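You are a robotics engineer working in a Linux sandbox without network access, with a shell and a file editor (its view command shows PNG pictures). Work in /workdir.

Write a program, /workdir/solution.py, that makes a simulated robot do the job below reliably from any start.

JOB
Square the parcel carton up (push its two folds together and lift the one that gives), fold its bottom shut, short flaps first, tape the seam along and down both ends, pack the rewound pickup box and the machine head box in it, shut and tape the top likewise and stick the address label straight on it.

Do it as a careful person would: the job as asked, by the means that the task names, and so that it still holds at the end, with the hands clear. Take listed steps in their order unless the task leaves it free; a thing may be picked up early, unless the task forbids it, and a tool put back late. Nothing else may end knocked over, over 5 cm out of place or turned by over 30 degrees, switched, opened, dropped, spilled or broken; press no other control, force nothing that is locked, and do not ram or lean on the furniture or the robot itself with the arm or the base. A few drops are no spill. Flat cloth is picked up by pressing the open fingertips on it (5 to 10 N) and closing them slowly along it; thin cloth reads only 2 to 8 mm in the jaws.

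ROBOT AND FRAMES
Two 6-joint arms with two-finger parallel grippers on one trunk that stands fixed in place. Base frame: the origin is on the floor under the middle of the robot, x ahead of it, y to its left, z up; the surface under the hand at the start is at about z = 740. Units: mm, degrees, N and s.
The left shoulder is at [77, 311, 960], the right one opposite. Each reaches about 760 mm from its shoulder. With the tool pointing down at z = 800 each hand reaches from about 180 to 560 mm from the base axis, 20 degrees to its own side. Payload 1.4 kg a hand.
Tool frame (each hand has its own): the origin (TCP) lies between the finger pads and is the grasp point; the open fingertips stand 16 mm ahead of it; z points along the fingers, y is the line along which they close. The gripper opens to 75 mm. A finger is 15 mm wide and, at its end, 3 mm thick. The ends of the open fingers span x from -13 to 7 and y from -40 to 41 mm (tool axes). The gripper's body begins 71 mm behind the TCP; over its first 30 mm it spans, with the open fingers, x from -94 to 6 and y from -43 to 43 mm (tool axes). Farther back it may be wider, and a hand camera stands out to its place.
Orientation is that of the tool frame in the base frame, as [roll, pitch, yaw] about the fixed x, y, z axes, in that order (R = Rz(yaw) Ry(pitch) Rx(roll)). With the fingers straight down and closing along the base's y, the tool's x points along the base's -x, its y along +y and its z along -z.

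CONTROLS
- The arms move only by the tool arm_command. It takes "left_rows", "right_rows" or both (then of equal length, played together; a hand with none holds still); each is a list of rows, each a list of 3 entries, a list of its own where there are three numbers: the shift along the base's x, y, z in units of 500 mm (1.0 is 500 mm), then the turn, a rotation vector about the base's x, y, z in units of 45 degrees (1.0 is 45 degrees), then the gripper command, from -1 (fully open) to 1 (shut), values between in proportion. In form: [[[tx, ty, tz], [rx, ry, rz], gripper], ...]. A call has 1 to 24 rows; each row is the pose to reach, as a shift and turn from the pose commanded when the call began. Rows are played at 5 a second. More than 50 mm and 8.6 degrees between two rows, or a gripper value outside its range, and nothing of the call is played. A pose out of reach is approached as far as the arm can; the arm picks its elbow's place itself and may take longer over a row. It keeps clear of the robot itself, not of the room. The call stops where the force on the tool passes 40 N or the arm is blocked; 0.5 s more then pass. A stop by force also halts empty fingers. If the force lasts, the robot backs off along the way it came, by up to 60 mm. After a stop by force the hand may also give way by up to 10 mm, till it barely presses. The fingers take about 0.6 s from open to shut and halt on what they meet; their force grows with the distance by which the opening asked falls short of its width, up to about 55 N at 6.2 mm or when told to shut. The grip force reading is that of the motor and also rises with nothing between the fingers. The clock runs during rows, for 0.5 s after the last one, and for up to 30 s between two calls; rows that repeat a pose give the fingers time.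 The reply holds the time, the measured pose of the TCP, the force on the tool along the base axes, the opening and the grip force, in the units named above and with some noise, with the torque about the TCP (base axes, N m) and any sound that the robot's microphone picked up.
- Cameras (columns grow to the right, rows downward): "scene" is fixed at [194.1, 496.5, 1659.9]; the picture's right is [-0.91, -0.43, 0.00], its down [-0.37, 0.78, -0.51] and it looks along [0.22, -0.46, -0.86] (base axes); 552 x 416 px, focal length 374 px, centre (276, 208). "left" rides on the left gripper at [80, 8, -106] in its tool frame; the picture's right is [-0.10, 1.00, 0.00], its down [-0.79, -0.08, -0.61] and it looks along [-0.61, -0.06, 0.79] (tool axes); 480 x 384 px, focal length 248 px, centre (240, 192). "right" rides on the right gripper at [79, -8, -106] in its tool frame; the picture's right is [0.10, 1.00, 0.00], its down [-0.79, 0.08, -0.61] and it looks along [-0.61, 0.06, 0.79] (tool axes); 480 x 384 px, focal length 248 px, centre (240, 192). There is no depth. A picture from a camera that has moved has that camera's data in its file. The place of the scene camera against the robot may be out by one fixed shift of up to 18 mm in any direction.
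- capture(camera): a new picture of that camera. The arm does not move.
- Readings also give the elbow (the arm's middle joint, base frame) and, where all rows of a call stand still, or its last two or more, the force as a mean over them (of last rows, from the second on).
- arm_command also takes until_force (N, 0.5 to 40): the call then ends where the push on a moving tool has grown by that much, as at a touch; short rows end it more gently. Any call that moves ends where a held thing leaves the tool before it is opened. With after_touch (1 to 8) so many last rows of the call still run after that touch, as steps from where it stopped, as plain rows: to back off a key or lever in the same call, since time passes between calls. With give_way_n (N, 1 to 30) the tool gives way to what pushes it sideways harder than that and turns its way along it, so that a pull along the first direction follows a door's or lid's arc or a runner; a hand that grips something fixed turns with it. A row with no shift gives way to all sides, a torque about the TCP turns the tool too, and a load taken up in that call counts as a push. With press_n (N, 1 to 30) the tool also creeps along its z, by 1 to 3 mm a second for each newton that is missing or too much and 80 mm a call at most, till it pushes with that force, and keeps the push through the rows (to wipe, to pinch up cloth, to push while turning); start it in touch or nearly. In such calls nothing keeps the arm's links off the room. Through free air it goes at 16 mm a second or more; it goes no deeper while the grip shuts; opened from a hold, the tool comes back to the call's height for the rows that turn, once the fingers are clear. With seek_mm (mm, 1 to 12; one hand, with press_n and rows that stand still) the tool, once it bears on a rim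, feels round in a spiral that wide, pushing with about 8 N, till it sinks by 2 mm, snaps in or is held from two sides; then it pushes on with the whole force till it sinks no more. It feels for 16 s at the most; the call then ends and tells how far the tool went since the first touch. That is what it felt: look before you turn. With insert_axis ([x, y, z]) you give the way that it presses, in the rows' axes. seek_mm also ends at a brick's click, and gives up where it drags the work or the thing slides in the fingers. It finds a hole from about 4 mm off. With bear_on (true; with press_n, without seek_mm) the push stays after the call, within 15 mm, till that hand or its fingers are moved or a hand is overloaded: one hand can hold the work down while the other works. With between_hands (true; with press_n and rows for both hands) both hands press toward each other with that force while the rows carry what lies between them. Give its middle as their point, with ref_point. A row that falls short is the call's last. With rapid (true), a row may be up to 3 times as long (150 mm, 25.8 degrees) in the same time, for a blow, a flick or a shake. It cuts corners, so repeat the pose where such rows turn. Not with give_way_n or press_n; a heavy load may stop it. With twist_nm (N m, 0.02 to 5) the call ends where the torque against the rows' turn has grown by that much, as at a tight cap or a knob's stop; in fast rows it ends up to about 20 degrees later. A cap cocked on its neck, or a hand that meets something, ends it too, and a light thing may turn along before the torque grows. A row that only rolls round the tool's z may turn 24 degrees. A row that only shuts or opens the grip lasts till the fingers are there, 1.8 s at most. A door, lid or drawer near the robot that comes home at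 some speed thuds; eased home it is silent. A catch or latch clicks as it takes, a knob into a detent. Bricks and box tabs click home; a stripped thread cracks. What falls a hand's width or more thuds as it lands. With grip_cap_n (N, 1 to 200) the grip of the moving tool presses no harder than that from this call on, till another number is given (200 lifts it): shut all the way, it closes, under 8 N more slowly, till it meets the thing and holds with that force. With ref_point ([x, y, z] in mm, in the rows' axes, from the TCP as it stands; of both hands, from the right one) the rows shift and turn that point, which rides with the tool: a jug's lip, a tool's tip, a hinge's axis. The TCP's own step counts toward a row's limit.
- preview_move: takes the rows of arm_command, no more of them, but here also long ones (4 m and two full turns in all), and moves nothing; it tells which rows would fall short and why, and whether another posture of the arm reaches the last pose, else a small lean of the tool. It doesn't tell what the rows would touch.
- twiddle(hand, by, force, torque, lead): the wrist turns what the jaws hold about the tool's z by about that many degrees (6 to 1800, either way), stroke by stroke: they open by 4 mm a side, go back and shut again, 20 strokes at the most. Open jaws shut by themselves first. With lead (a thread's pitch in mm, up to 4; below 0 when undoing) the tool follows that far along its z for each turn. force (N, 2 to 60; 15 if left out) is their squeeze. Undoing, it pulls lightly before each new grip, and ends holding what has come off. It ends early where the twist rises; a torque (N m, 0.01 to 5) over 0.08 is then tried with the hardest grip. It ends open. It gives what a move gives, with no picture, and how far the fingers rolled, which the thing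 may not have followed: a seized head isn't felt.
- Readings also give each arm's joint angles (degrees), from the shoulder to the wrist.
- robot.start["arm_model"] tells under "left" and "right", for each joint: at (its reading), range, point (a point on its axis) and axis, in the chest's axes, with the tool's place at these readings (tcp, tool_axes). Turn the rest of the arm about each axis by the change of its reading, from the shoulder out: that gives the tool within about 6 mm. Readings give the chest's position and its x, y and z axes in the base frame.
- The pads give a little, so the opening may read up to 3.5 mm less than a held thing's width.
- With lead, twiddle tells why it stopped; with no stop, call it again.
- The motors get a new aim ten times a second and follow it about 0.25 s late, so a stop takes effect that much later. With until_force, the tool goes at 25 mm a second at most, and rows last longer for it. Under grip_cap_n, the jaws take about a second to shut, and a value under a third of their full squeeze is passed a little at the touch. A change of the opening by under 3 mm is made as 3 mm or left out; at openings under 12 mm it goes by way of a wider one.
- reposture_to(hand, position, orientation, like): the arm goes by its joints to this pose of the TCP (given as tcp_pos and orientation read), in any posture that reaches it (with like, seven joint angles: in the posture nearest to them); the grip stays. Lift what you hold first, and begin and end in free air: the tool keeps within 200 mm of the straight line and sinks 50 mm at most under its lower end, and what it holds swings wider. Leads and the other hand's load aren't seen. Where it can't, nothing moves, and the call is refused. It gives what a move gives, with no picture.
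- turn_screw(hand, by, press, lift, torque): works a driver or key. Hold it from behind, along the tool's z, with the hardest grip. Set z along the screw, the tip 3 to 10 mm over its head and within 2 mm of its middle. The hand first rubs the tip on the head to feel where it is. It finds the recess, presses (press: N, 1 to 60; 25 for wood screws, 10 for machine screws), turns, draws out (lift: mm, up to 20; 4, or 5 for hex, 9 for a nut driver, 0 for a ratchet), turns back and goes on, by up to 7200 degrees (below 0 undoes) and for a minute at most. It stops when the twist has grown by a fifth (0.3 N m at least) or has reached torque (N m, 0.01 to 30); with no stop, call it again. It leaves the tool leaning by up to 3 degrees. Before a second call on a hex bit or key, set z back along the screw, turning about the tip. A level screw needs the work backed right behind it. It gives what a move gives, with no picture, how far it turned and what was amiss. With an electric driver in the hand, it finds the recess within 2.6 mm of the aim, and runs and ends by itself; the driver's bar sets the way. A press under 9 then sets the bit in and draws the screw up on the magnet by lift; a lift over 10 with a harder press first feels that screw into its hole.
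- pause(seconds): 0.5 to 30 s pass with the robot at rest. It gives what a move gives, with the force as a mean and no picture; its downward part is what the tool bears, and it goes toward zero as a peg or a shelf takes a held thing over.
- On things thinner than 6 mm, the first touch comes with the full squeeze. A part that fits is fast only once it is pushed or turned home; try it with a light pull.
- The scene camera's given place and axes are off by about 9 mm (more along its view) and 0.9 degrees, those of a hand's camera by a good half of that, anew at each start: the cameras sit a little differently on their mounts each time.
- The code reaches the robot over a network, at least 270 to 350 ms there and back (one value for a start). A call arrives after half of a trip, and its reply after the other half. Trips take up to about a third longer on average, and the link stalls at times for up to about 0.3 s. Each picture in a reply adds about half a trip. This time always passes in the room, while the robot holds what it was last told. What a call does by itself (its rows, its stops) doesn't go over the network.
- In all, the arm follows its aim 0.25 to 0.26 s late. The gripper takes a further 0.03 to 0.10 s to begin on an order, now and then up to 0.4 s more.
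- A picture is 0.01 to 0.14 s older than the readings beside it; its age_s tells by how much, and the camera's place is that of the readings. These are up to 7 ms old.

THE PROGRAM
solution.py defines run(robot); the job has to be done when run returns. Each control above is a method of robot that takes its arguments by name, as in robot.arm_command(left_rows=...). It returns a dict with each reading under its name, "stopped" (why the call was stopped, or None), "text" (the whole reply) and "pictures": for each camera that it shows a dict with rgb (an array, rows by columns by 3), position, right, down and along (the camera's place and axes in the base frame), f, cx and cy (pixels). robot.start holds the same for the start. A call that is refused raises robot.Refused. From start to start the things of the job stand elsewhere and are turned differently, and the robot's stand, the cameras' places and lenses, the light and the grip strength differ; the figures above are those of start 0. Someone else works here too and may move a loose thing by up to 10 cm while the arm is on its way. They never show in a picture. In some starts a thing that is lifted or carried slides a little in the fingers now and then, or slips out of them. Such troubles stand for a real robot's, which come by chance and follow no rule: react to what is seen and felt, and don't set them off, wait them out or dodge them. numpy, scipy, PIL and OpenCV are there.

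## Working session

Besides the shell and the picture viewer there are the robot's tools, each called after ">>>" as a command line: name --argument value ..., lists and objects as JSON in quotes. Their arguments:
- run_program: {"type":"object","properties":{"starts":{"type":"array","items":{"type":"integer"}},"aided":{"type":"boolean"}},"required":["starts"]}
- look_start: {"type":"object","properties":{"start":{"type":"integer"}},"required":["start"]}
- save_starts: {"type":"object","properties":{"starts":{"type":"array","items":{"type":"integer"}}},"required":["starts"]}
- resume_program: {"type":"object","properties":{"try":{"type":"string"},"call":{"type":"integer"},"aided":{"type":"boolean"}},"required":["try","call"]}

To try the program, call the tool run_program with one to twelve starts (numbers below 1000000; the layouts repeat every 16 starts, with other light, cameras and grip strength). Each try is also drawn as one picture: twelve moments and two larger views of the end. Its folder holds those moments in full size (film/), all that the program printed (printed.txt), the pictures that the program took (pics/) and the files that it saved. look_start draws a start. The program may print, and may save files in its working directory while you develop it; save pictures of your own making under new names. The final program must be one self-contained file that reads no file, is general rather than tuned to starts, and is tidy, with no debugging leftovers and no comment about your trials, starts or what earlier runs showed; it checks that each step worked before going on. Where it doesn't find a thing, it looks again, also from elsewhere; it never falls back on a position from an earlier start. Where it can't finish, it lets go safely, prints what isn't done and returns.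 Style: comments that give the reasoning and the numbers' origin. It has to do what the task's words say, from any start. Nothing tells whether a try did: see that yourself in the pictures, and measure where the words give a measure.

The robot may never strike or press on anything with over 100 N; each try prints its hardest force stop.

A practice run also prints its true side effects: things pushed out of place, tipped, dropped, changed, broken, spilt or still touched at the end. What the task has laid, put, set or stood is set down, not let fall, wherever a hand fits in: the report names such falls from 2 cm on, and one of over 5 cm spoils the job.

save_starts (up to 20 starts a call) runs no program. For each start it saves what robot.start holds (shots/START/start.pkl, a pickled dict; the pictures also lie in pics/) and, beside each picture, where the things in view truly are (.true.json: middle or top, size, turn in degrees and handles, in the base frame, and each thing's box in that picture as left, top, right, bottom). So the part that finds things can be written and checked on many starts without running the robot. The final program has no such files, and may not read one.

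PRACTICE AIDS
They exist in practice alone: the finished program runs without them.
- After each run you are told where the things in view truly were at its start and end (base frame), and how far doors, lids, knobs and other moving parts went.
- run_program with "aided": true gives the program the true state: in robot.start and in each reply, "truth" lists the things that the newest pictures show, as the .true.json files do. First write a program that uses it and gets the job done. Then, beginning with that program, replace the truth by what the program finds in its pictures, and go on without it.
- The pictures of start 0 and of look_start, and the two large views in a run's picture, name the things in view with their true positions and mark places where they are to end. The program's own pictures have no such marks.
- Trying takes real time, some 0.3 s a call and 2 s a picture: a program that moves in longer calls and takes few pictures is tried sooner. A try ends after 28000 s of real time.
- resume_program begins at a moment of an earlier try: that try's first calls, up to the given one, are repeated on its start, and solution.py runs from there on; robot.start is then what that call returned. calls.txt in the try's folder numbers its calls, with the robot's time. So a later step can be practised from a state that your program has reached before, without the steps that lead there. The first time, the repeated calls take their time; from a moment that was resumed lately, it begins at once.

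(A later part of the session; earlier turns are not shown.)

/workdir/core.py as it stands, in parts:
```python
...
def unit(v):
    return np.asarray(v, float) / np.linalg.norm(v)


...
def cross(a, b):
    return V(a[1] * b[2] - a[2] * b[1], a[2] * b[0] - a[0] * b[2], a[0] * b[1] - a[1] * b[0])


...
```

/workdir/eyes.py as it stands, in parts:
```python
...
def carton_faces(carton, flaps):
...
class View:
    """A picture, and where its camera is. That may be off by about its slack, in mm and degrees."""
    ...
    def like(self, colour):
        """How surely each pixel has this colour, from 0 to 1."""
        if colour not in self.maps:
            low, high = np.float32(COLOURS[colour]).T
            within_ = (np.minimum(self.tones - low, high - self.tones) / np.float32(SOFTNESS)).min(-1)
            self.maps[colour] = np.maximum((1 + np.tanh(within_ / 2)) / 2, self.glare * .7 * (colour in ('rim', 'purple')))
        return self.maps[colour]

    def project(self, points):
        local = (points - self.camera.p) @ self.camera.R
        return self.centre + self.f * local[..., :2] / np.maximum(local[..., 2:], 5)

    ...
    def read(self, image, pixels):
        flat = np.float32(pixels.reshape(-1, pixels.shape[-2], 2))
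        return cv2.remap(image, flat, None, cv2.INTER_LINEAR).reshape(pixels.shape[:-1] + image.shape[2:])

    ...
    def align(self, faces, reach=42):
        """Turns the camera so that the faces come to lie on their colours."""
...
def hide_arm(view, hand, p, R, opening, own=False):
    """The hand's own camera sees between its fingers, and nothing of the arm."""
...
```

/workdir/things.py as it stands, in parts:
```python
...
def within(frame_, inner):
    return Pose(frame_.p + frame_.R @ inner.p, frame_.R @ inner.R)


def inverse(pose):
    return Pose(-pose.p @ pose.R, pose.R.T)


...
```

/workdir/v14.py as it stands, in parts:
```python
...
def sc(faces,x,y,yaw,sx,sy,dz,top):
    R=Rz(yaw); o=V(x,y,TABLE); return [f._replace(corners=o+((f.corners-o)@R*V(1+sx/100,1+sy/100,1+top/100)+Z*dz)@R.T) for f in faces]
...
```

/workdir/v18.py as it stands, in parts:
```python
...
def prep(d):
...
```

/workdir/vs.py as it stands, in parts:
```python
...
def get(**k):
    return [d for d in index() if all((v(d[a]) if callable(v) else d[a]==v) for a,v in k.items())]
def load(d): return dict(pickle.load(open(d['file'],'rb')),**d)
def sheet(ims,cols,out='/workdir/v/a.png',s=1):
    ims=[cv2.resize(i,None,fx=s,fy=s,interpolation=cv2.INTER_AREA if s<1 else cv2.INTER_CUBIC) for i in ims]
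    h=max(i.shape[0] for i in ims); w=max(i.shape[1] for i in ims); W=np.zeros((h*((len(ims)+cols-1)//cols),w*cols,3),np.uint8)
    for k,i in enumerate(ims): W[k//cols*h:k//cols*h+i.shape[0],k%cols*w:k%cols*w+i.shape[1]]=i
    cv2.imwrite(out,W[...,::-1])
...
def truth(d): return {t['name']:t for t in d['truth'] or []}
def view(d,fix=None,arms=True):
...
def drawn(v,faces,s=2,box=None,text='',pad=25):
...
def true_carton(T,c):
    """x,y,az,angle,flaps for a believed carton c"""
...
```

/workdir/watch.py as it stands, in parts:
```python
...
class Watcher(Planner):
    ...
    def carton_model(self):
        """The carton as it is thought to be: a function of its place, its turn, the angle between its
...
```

View /workdir/v/a.png

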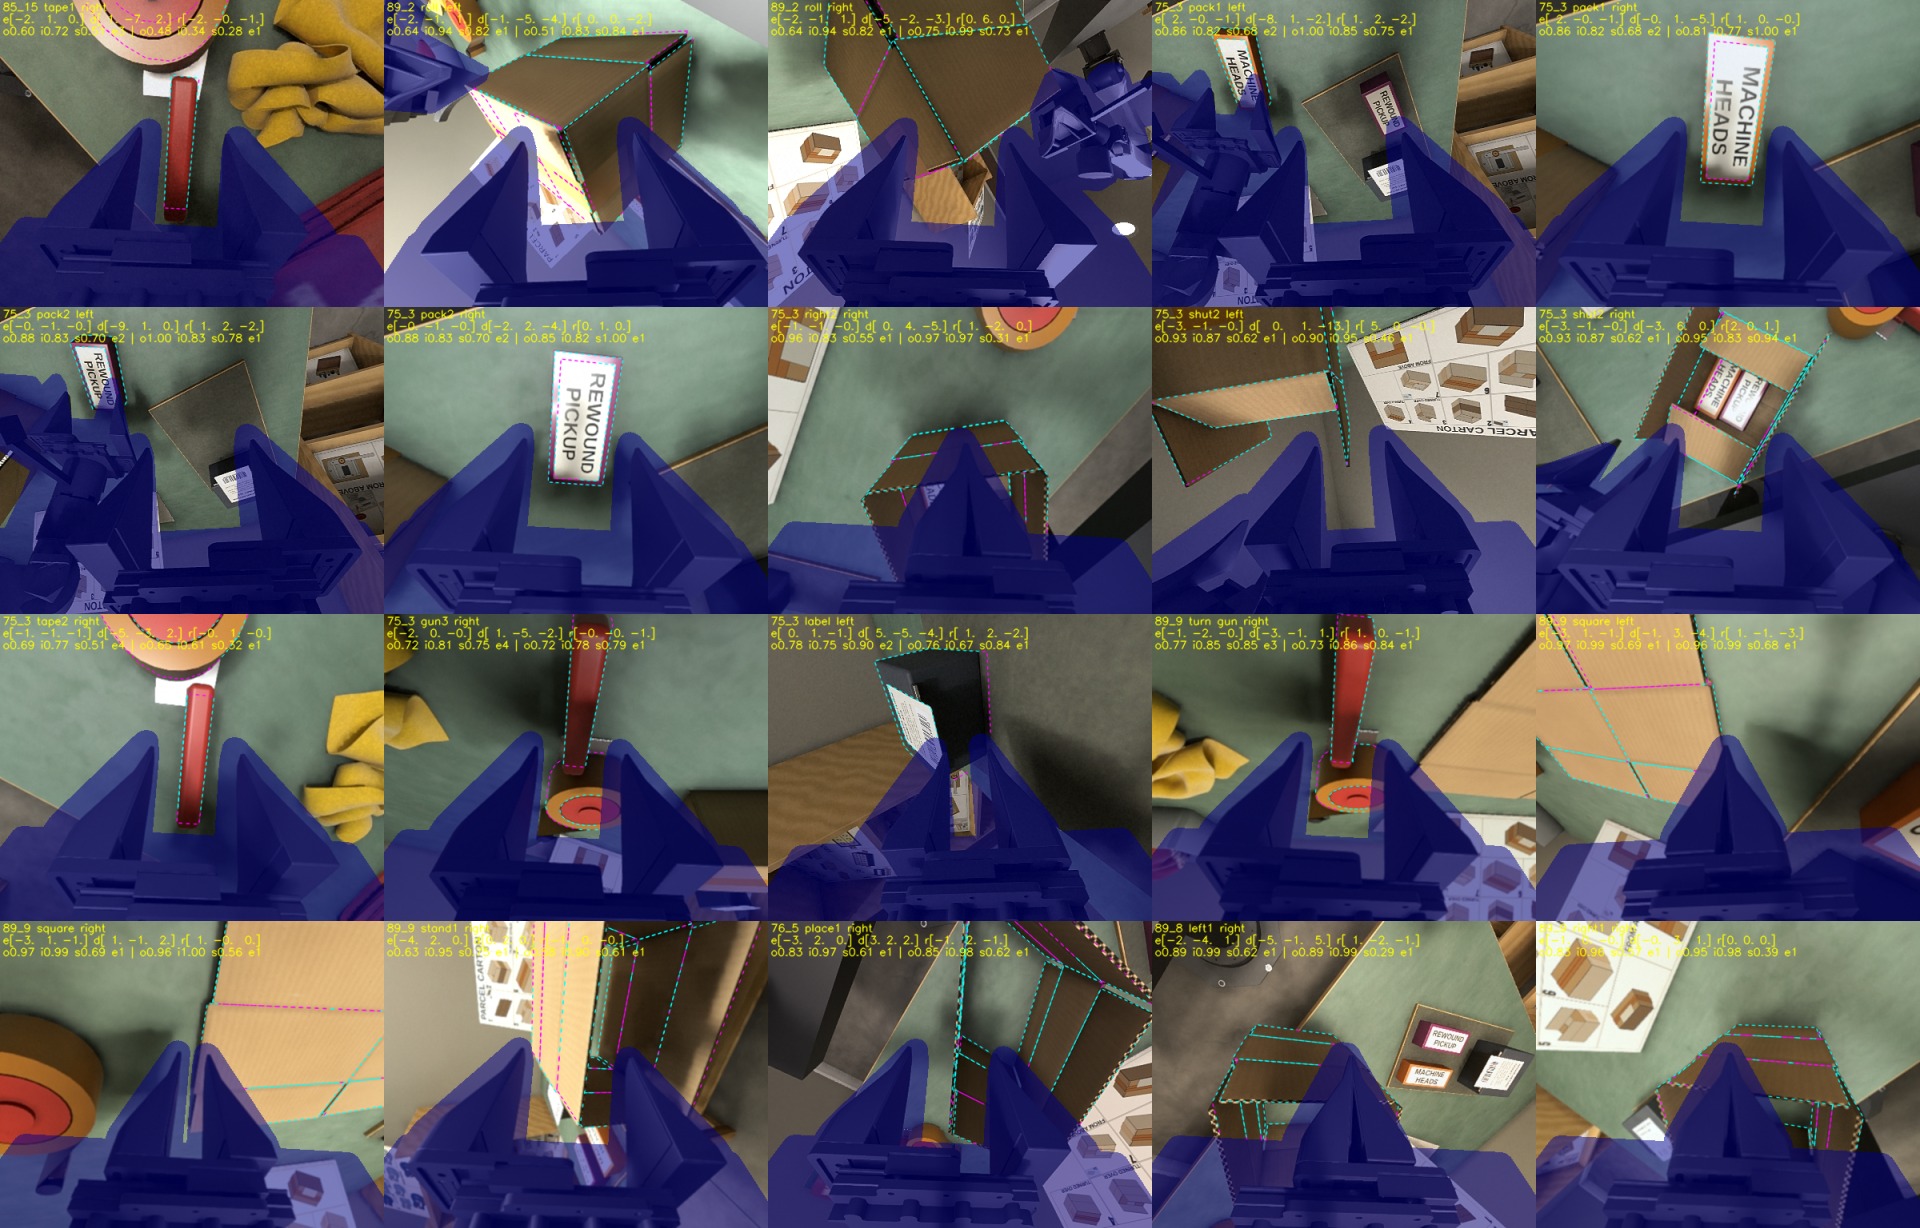

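```bash
cd /workdir; python - <<'E' 2>&1 | grep -v -i warn
from vs import *
D=get(tag='align',run=lambda r:r>=88); print([(d['run'],d['k'],d['n'],d['cam']) for d in D][:40])
ims=[]
for k in 2,10:
    for d in [d for d in D if d['k']==k][:6]:
        d=load(d); im=d['pic']['rgb']
        if d['cam']=='scene':
            v=view(d,arms=False); c=v.project(d['state']['carton'].top(-60,0)); im=cv2.warpAffine(im,np.array([[2,0,240-2*c[0]],[0,2,192-2*c[1]]]),(480,384),flags=cv2.INTER_CUBIC)
        ims.append(im)
sheet(ims,6,s=.68)
E
```

```text
[(88, 15, 239, 'left'), (88, 15, 240, 'scene'), (88, 15, 242, 'left'), (88, 15, 243, 'scene'), (88, 15, 245, 'left'), (88, 15, 246, 'scene'), (88, 15, 248, 'left'), (88, 15, 249, 'scene'), (88, 15, 251, 'left'), (88, 15, 252, 'scene'), (88, 15, 254, 'left'), (88, 15, 255, 'scene'), (88, 15, 257, 'left'), (88, 15, 258, 'scene'), (88, 15, 268, 'left'), (88, 15, 269, 'scene'), (88, 15, 271, 'left'), (88, 15, 272, 'scene'), (88, 15, 274, 'left'), (88, 15, 275, 'scene'), (88, 15, 277, 'left'), (88, 15, 278, 'scene'), (88, 15, 280, 'left'), (88, 15, 281, 'scene'), (88, 15, 283, 'left'), (88, 15, 284, 'scene'), (88, 15, 286, 'left'), (88, 15, 287, 'scene'), (88, 15, 289, 'left'), (88, 15, 290, 'scene'), (88, 15, 292, 'left'), (88, 15, 293, 'scene'), (88, 15, 295, 'left'), (88, 15, 296, 'scene'), (88, 15, 298, 'left'), (88, 15, 299, 'scene'), (88, 15, 301, 'left'), (88, 15, 302, 'scene'), (88, 15, 304, 'left'), (88, 15, 305, 'scene')]
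```

View /workdir/v/a.png

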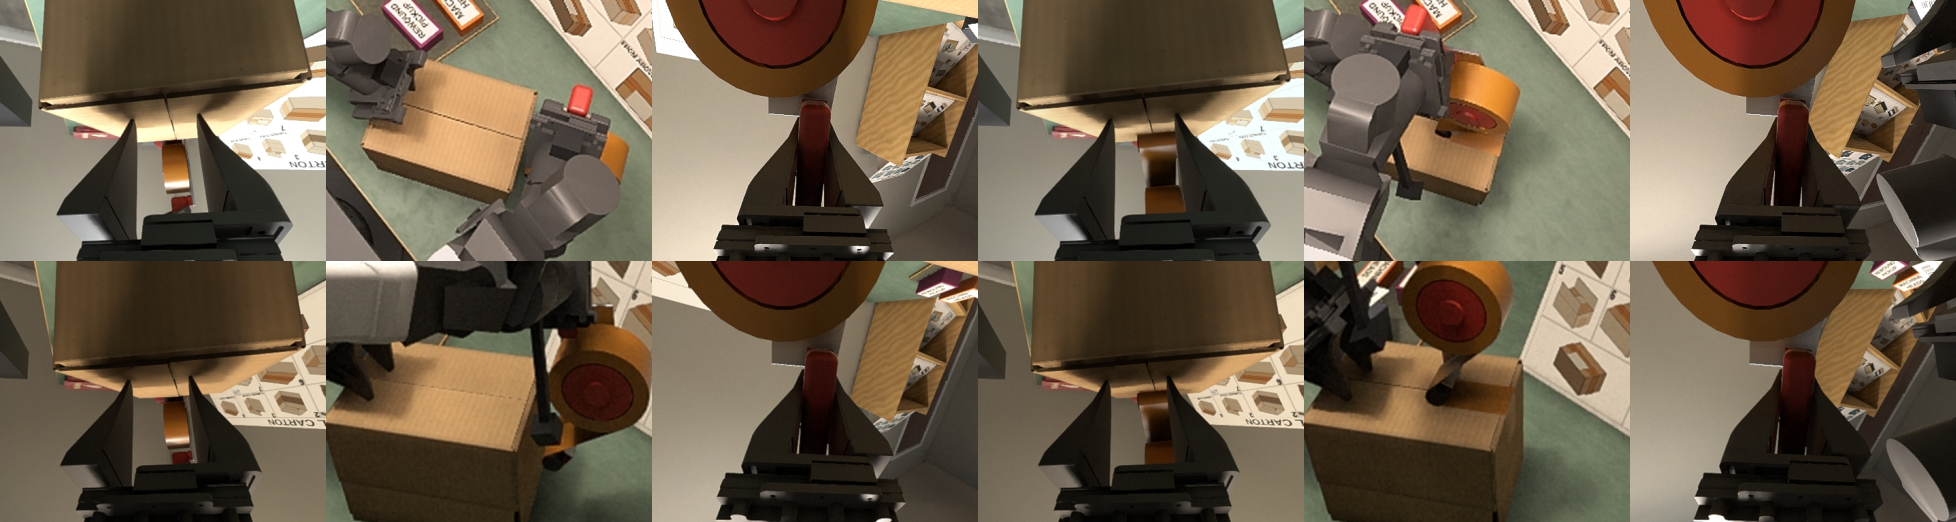

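```bash
cd /workdir; cat > v22.py <<'E'
from v18 import *
def band(view,gun,top):
    xs,zs=np.arange(-110.,0,3),np.arange(-66.,67)
    x,z=np.meshgrid(xs,zs,indexing='ij'); y=np.interp(x,(-110,-60,0),(6,8,-5))
    P=gun.p+np.dstack([x,y,z])@gun.R.T; px=view.project(P); ok=(P[...,2]>top+6).all(1)
    L=view.read(view.like('orange'),px)
    return L,ok
ims=[]
D=get(tag='align',cam='left',run=lambda r:r>=83); D=[d for d in D if d['run']!=88]+[d for d in D if d['run']==88][::4]
for d in D:
    s=load([e for e in get(run=d['run'],k=d['k'],n=d['n']+1)][0]); d=load(d); S=d['state']; T=truth(s); T.update(truth(d))
    if 'red tape gun' not in T: continue
    w,_=prep(d); t=true_carton(T,w.carton)
    if t is None: continue
    w.flaps=dict.fromkeys(SIDES,90); t[4:]=90; c=w.carton_model()[0](*t)[0]; F=carton_faces(c,[90]*4)
    v=View(d['pic'],(6,2.2),V(*np.log([100,120,100]))); v.pic=d['pic']['rgb']
    g0=[e for e in get(run=d['run'],k=d['k'],cam='left') if e['tag'][:7]=='confirm' and e['step']=='square'] or get(k=d['k'],cam='left',tag='board')
    v=View(d['pic'],(6,2.2),view(load(g0[0])).green); v.pic=d['pic']['rgb']; hide_arm(v,'left',*d['pose']['left'],d['opening']['left'],True)
    v.align(F); f=fit([v],lambda z:F,[0],[1],reaches=(11,7,5,4,3,2,2))
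    gun=within(Pose(*d['pose']['right']),inverse(S['hold']))
    g=T['red tape gun']; cc=np.array(g['centre'],float); dd=np.array(g['handles'][0])-cc; G=exp(np.degrees(cross(unit(gun.R@V(-89,-17,0)),unit(dd))))@gun.R; tr=cc+G@V(142,-51.5,0)
    L,ok=band(v,gun,c.top(0,0)[2]); prof=L[ok].mean(0)
    K=np.r_[-np.ones(8),np.ones(50),-np.ones(8)]; sc=np.convolve(prof-.3*0,K,'same'); z=np.argmax(sc)-66
    print(d['run'],d['k'],d['n'],'place',(gun.p-c.top(0,0))@c.R,'true dz %.0f'%((tr-gun.p)@gun.R[:,2]),'seen',z,'%.2f'%(sc.max()/50),ok.sum(),Q(f))
    v.open[:]=1; im=drawn(v,[F],1); im[:111,:266]=np.uint8(np.kron(L*(.4+.6*ok[:,None]),np.ones((3,2)))*255)[...,None]; ims.append(im)
sheet(ims[:15],5,s=.75)
E
python v22.py 2>&1 | grep -v -i warn
```

```text
  L,ok=band(v,gun,c.top(0,0)[2]); prof=L[ok].mean(0)
  ret = um.true_divide(
83 15 226 place [-130.   -9.  -53.] true dz 6 seen 2 0.93 18 o0.74 i1.00 s0.41 e1
83 15 229 place [-128.  -13.  -11.] true dz 4 seen -2 0.81 31 o0.42 i1.00 s0.34 e1
83 15 232 place [-117.  -12.   11.] true dz 5 seen 5 0.77 37 o0.89 i1.00 s0.43 e1
83 15 235 place [-104.   -5.   12.] true dz 5 seen 4 0.69 37 o0.87 i1.00 s0.43 e1
83 15 238 place [-106.   -3.   10.] true dz 4 seen 3 0.68 37 o0.87 i1.00 s0.44 e1
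83 15 241 place [-42.  -1.  11.] true dz 4 seen 4 0.58 37 o0.76 i1.00 s0.44 e1
83 15 253 place [-2. -4. 11.] true dz 1 seen 5 0.51 37 o0.77 i0.93 s0.82 e1
83 15 256 place [37. -2. 11.] true dz 2 seen 4 0.34 37 o0.71 i0.94 s0.83 e1
83 15 262 place [94. -0. 12.] true dz -0 seen -4 0.31 37 o0.69 i0.74 s0.83 e1
83 15 265 place [125.  -1.  -2.] true dz -2 seen -48 0.00 32 o0.73 i0.64 s0.83 e1
83 15 268 place [120.  -4.  -1.] true dz -3 seen -41 0.01 32 o0.57 i0.66 s0.84 e1
83 15 271 place [123.  -5. -31.] true dz -3 seen -59 0.00 18 o0.51 i0.63 s0.84 e1
83 15 274 place [121.  -2. -50.] true dz -2 seen -59 0.00 14 o0.43 i0.61 s0.84 e1
83 15 277 place [123.  -4. -49.] true dz -3 seen -59 0.00 16 o0.42 i0.61 s0.84 e1
83 15 280 place [158.  -5. -49.] true dz -1 seen -66 0.00 16 o0.52 i0.63 s0.84 e1
84 15 216 place [-413.   25. -119.] true dz -1 seen -66 nan 0 o0.93 i1.00 s0.52 e1
84 15 220 place [-155.   -2.  -54.] true dz 5 seen 4 0.94 17 o0.92 i1.00 s0.52 e1
84 15 223 place [-141.   -5.  -54.] true dz 5 seen 4 0.93 17 o0.92 i1.00 s0.51 e1
84 15 226 place [-124.   -5.  -52.] true dz 5 seen 4 0.87 18 o0.93 i1.00 s0.51 e1
84 15 229 place [-124.   -7.  -19.] true dz 6 seen 5 0.84 29 o0.87 i1.00 s0.51 e1
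84 15 232 place [-126.  -11.   -9.] true dz 6 seen 6 0.76 31 o0.92 i1.00 s0.52 e1
84 15 235 place [-124.  -13.    1.] true dz 5 seen 5 0.70 35 o0.92 i1.00 s0.52 e1
84 15 238 place [-118.  -16.    8.] true dz 6 seen 5 0.66 37 o0.94 i1.00 s0.51 e1
84 15 241 place [-127.   21.   -7.] true dz 11 seen 8 0.83 31 o0.90 i1.00 s0.51 e1
84 15 244 place [-122.   37.  -21.] true dz 4 seen 2 0.73 24 o0.88 i1.00 s0.57 e1
84 15 258 place [-123.   27.   -7.] true dz 1 seen 22 0.51 27 o0.36 i0.97 s0.36 e1
84 15 261 place [-124.   27.   -5.] true dz 0 seen 42 0.56 28 o0.12 i0.97 s0.78 e1
84 15 264 place [-113.   25.    7.] true dz 1 seen 29 0.50 34 o0.12 i0.97 s0.79 e1
84 15 267 place [-95.  23.   7.] true dz -1 seen 22 0.51 35 o0.14 i0.98 s0.77 e1
84 15 270 place [-67.  21.   8.] true dz 0 seen 19 0.40 36 o0.16 i0.98 s0.77 e1
84 15 273 place [-58.  21.   8.] true dz -0 seen 20 0.32 36 o0.17 i0.98 s0.76 e1
84 15 276 place [-49.  23.   9.] true dz 0 seen 21 0.22 36 o0.15 i0.98 s0.76 e1
84 15 279 place [-42.  25.   9.] true dz -2 seen 22 0.13 36 o0.16 i0.98 s0.76 e1
84 15 282 place [-36.  27.   9.] true dz -1 seen 23 0.08 36 o0.16 i0.98 s0.76 e1
84 15 285 place [-32.  28.   9.] true dz 0 seen 25 0.06 36 o0.16 i0.98 s0.76 e1
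84 15 290 place [-37.  14.  11.] true dz -1 seen 31 0.10 37 o0.20 i0.98 s0.73 e1
84 15 295 place [-42.  14.  11.] true dz -2 seen 22 0.15 37 o0.14 i0.98 s0.72 e1
84 15 298 place [-128.   22.   -1.] true dz -1 seen -21 0.08 28 o0.16 i0.99 s0.63 e1
84 15 301 place [-137.   17.  -11.] true dz -2 seen 0 0.11 26 o0.22 i0.99 s0.62 e1
84 15 304 place [-124.   20.   -8.] true dz 2 seen 5 0.34 28 o0.14 i0.99 s0.59 e1
85 15 216 place [-411.   25. -119.] true dz -1 seen -66 nan 0 o0.93 i1.00 s0.52 e1
85 15 220 place [-156.   -2.  -54.] true dz 5 seen 3 0.94 17 o0.92 i1.00 s0.52 e1
85 15 223 place [-141.   -7.  -54.] true dz 4 seen 4 0.94 17 o0.92 i1.00 s0.51 e1
85 15 226 place [-124.   -7.  -53.] true dz 6 seen 5 0.92 17 o0.92 i1.00 s0.51 e1
85 15 229 place [-125.   -9.  -15.] true dz 5 seen 5 0.85 30 o0.87 i1.00 s0.51 e1
85 15 232 place [-115.  -16.   13.] true dz 5 seen 6 0.66 37 o0.94 i1.00 s0.52 e1
85 15 235 place [-94. -10.  15.] true dz 4 seen 5 0.52 37 o0.93 i1.00 s0.52 e1
85 15 238 place [-94.  -6.  10.] true dz 3 seen 3 0.56 37 o0.92 i0.99 s0.52 e1
85 15 241 place [-32.  -3.  11.] true dz 4 seen 5 0.48 37 o0.82 i0.99 s0.52 e1
85 15 259 place [80. -7. 12.] true dz 1 seen -1 0.47 37 o0.80 i0.99 s0.50 e1
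85 15 284 place [88. -3. 13.] true dz 0 seen -1 0.38 37 o0.90 i0.99 s0.52 e1
85 15 289 place [88. -1. 13.] true dz -0 seen -1 0.39 37 o0.91 i0.99 s0.52 e1
85 15 294 place [88.  2. 13.] true dz 0 seen 1 0.40 37 o0.79 i0.99 s0.53 e1
85 15 299 place [86.  3. 13.] true dz 1 seen 1 0.41 37 o0.77 i0.99 s0.54 e1
85 15 304 place [86.  6. 13.] true dz 0 seen -1 0.41 37 o0.74 i0.98 s0.55 e1
85 15 309 place [85.  7. 13.] true dz -2 seen -1 0.42 37 o0.77 i0.99 s0.55 e1
86 15 236 place [-146.  -38.  -54.] true dz 7 seen -3 0.94 17 o0.81 i0.99 s0.52 e1
86 15 239 place [-137.  -10.  -52.] true dz 3 seen 5 0.89 18 o0.96 i0.99 s0.54 e1
86 15 242 place [-126.   -7.  -52.] true dz 5 seen -7 0.74 18 o0.81 i0.99 s0.52 e1
86 15 245 place [-126.   -5.  -16.] true dz 8 seen -7 0.72 30 o0.83 i0.99 s0.52 e1
86 15 248 place [-122.  -13.    9.] true dz 8 seen -2 0.71 37 o0.83 i0.99 s0.52 e1
86 15 251 place [-119.  -11.   21.] true dz 5 seen -3 0.55 37 o0.83 i0.99 s0.52 e1
86 15 254 place [-100.  -11.   23.] true dz 5 seen -4 0.57 37 o0.83 i0.99 s0.50 e1
86 15 257 place [-94.  -7.  18.] true dz 5 seen -6 0.51 37 o0.89 i0.99 s0.48 e1
86 15 260 place [-28.   4.  19.] true dz 5 seen -10 0.19 37 o0.94 i0.99 s0.49 e1
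86 15 266 place [-156.   -1.  -55.] true dz 4 seen -6 0.75 17 o0.89 i0.99 s0.49 e1
86 15 269 place [-141.   -7.  -53.] true dz 6 seen -5 0.82 18 o0.87 i0.99 s0.49 e1
86 15 272 place [-125.   -7.  -52.] true dz 6 seen -5 0.75 18 o0.89 i0.99 s0.49 e1
86 15 275 place [-125.  -11.  -12.] true dz 7 seen -2 0.83 30 o0.91 i0.99 s0.49 e1
86 15 278 place [-124.  -14.    9.] true dz 6 seen -1 0.69 37 o0.87 i0.99 s0.49 e1
86 15 281 place [-112.  -15.   23.] true dz 5 seen -1 0.54 37 o0.83 i0.99 s0.49 e1
86 15 284 place [-100.   -4.   10.] true dz 5 seen 0 0.50 37 o0.98 i1.00 s0.50 e1
86 15 287 place [-34.  -6.  11.] true dz 4 seen -8 0.37 37 o0.96 i1.00 s0.50 e1
86 15 297 place [78.  1. 11.] true dz 2 seen -1 0.58 37 o0.72 i1.00 s0.45 e1
86 15 300 place [93.  0. 12.] true dz 1 seen -1 0.40 37 o0.71 i1.00 s0.45 e1
86 15 303 place [98.  1. 12.] true dz 1 seen -1 0.32 37 o0.69 i1.00 s0.45 e1
86 15 306 place [106.   0.  12.] true dz 2 seen -1 0.29 37 o0.68 i1.00 s0.45 e1
86 15 309 place [138.  -1. -11.] true dz 2 seen -38 0.00 29 o0.76 i0.94 s0.45 e1
86 15 326 place [-153.   -0.  -55.] true dz 5 seen 5 0.93 17 o0.90 i0.95 s0.53 e1
86 15 329 place [-140.   -9.  -53.] true dz 7 seen 5 0.94 17 o0.89 i0.95 s0.53 e1
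86 15 332 place [-125.   -9.  -53.] true dz 7 seen 5 0.92 17 o0.89 i0.95 s0.53 e1
86 15 335 place [-125.  -12.  -14.] true dz 6 seen 6 0.82 30 o0.86 i0.95 s0.53 e1
86 15 338 place [-108.  -19.   12.] true dz 6 seen 6 0.64 37 o0.89 i0.95 s0.53 e1
86 15 341 place [-95.  -9.  11.] true dz 3 seen 5 0.49 37 o0.89 i0.95 s0.53 e1
86 15 344 place [-35.  -9.  11.] true dz 6 seen 7 0.45 37 o0.83 i0.94 s0.53 e1
86 15 355 place [79. -9. 11.] true dz 3 seen 0 0.58 37 o0.70 i0.99 s0.45 e1
86 15 358 place [94. -8. 12.] true dz 2 seen 0 0.38 37 o0.70 i0.99 s0.45 e1
86 15 361 place [100.  -7.  12.] true dz 1 seen 0 0.33 37 o0.68 i0.99 s0.45 e1
86 15 364 place [106.  -7.  12.] true dz 1 seen 0 0.28 37 o0.68 i0.99 s0.45 e1
86 15 367 place [130. -10.  -1.] true dz -2 seen 7 0.05 33 o0.69 i0.94 s0.45 e1
86 15 370 place [56.  3. 35.] true dz -0 seen -7 0.54 37 o0.91 i0.96 s0.46 e1
89 10 261 place [-156.   -1.  -50.] true dz 17 seen 15 0.94 18 o0.87 i0.99 s0.50 e1
89 10 278 place [-34. -19.  14.] true dz 17 seen 22 0.38 37 o0.76 i0.99 s0.50 e1
89 2 403 place [-158.   -5.  -50.] true dz 18 seen 11 0.96 18 o0.68 i0.96 s0.49 e1
89 2 420 place [-38. -22.  17.] true dz 18 seen 15 0.47 37 o0.79 i0.98 s0.49 e1
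88 15 239 place [-154.    0.  -54.] true dz 6 seen 7 0.93 17 o0.86 i1.00 s0.53 e1
88 15 251 place [-106.  -21.   12.] true dz 5 seen 9 0.65 37 o0.85 i1.00 s0.53 e1
88 15 271 place [ 92. -10.  12.] true dz 1 seen -1 0.43 37 o0.75 i0.99 s0.47 e1
88 15 283 place [124. -11. -15.] true dz -1 seen 0 0.00 27 o0.72 i0.92 s0.48 e1
88 15 295 place [124. -12. -42.] true dz -4 seen -41 0.00 13 o0.70 i0.92 s0.51 e1
```

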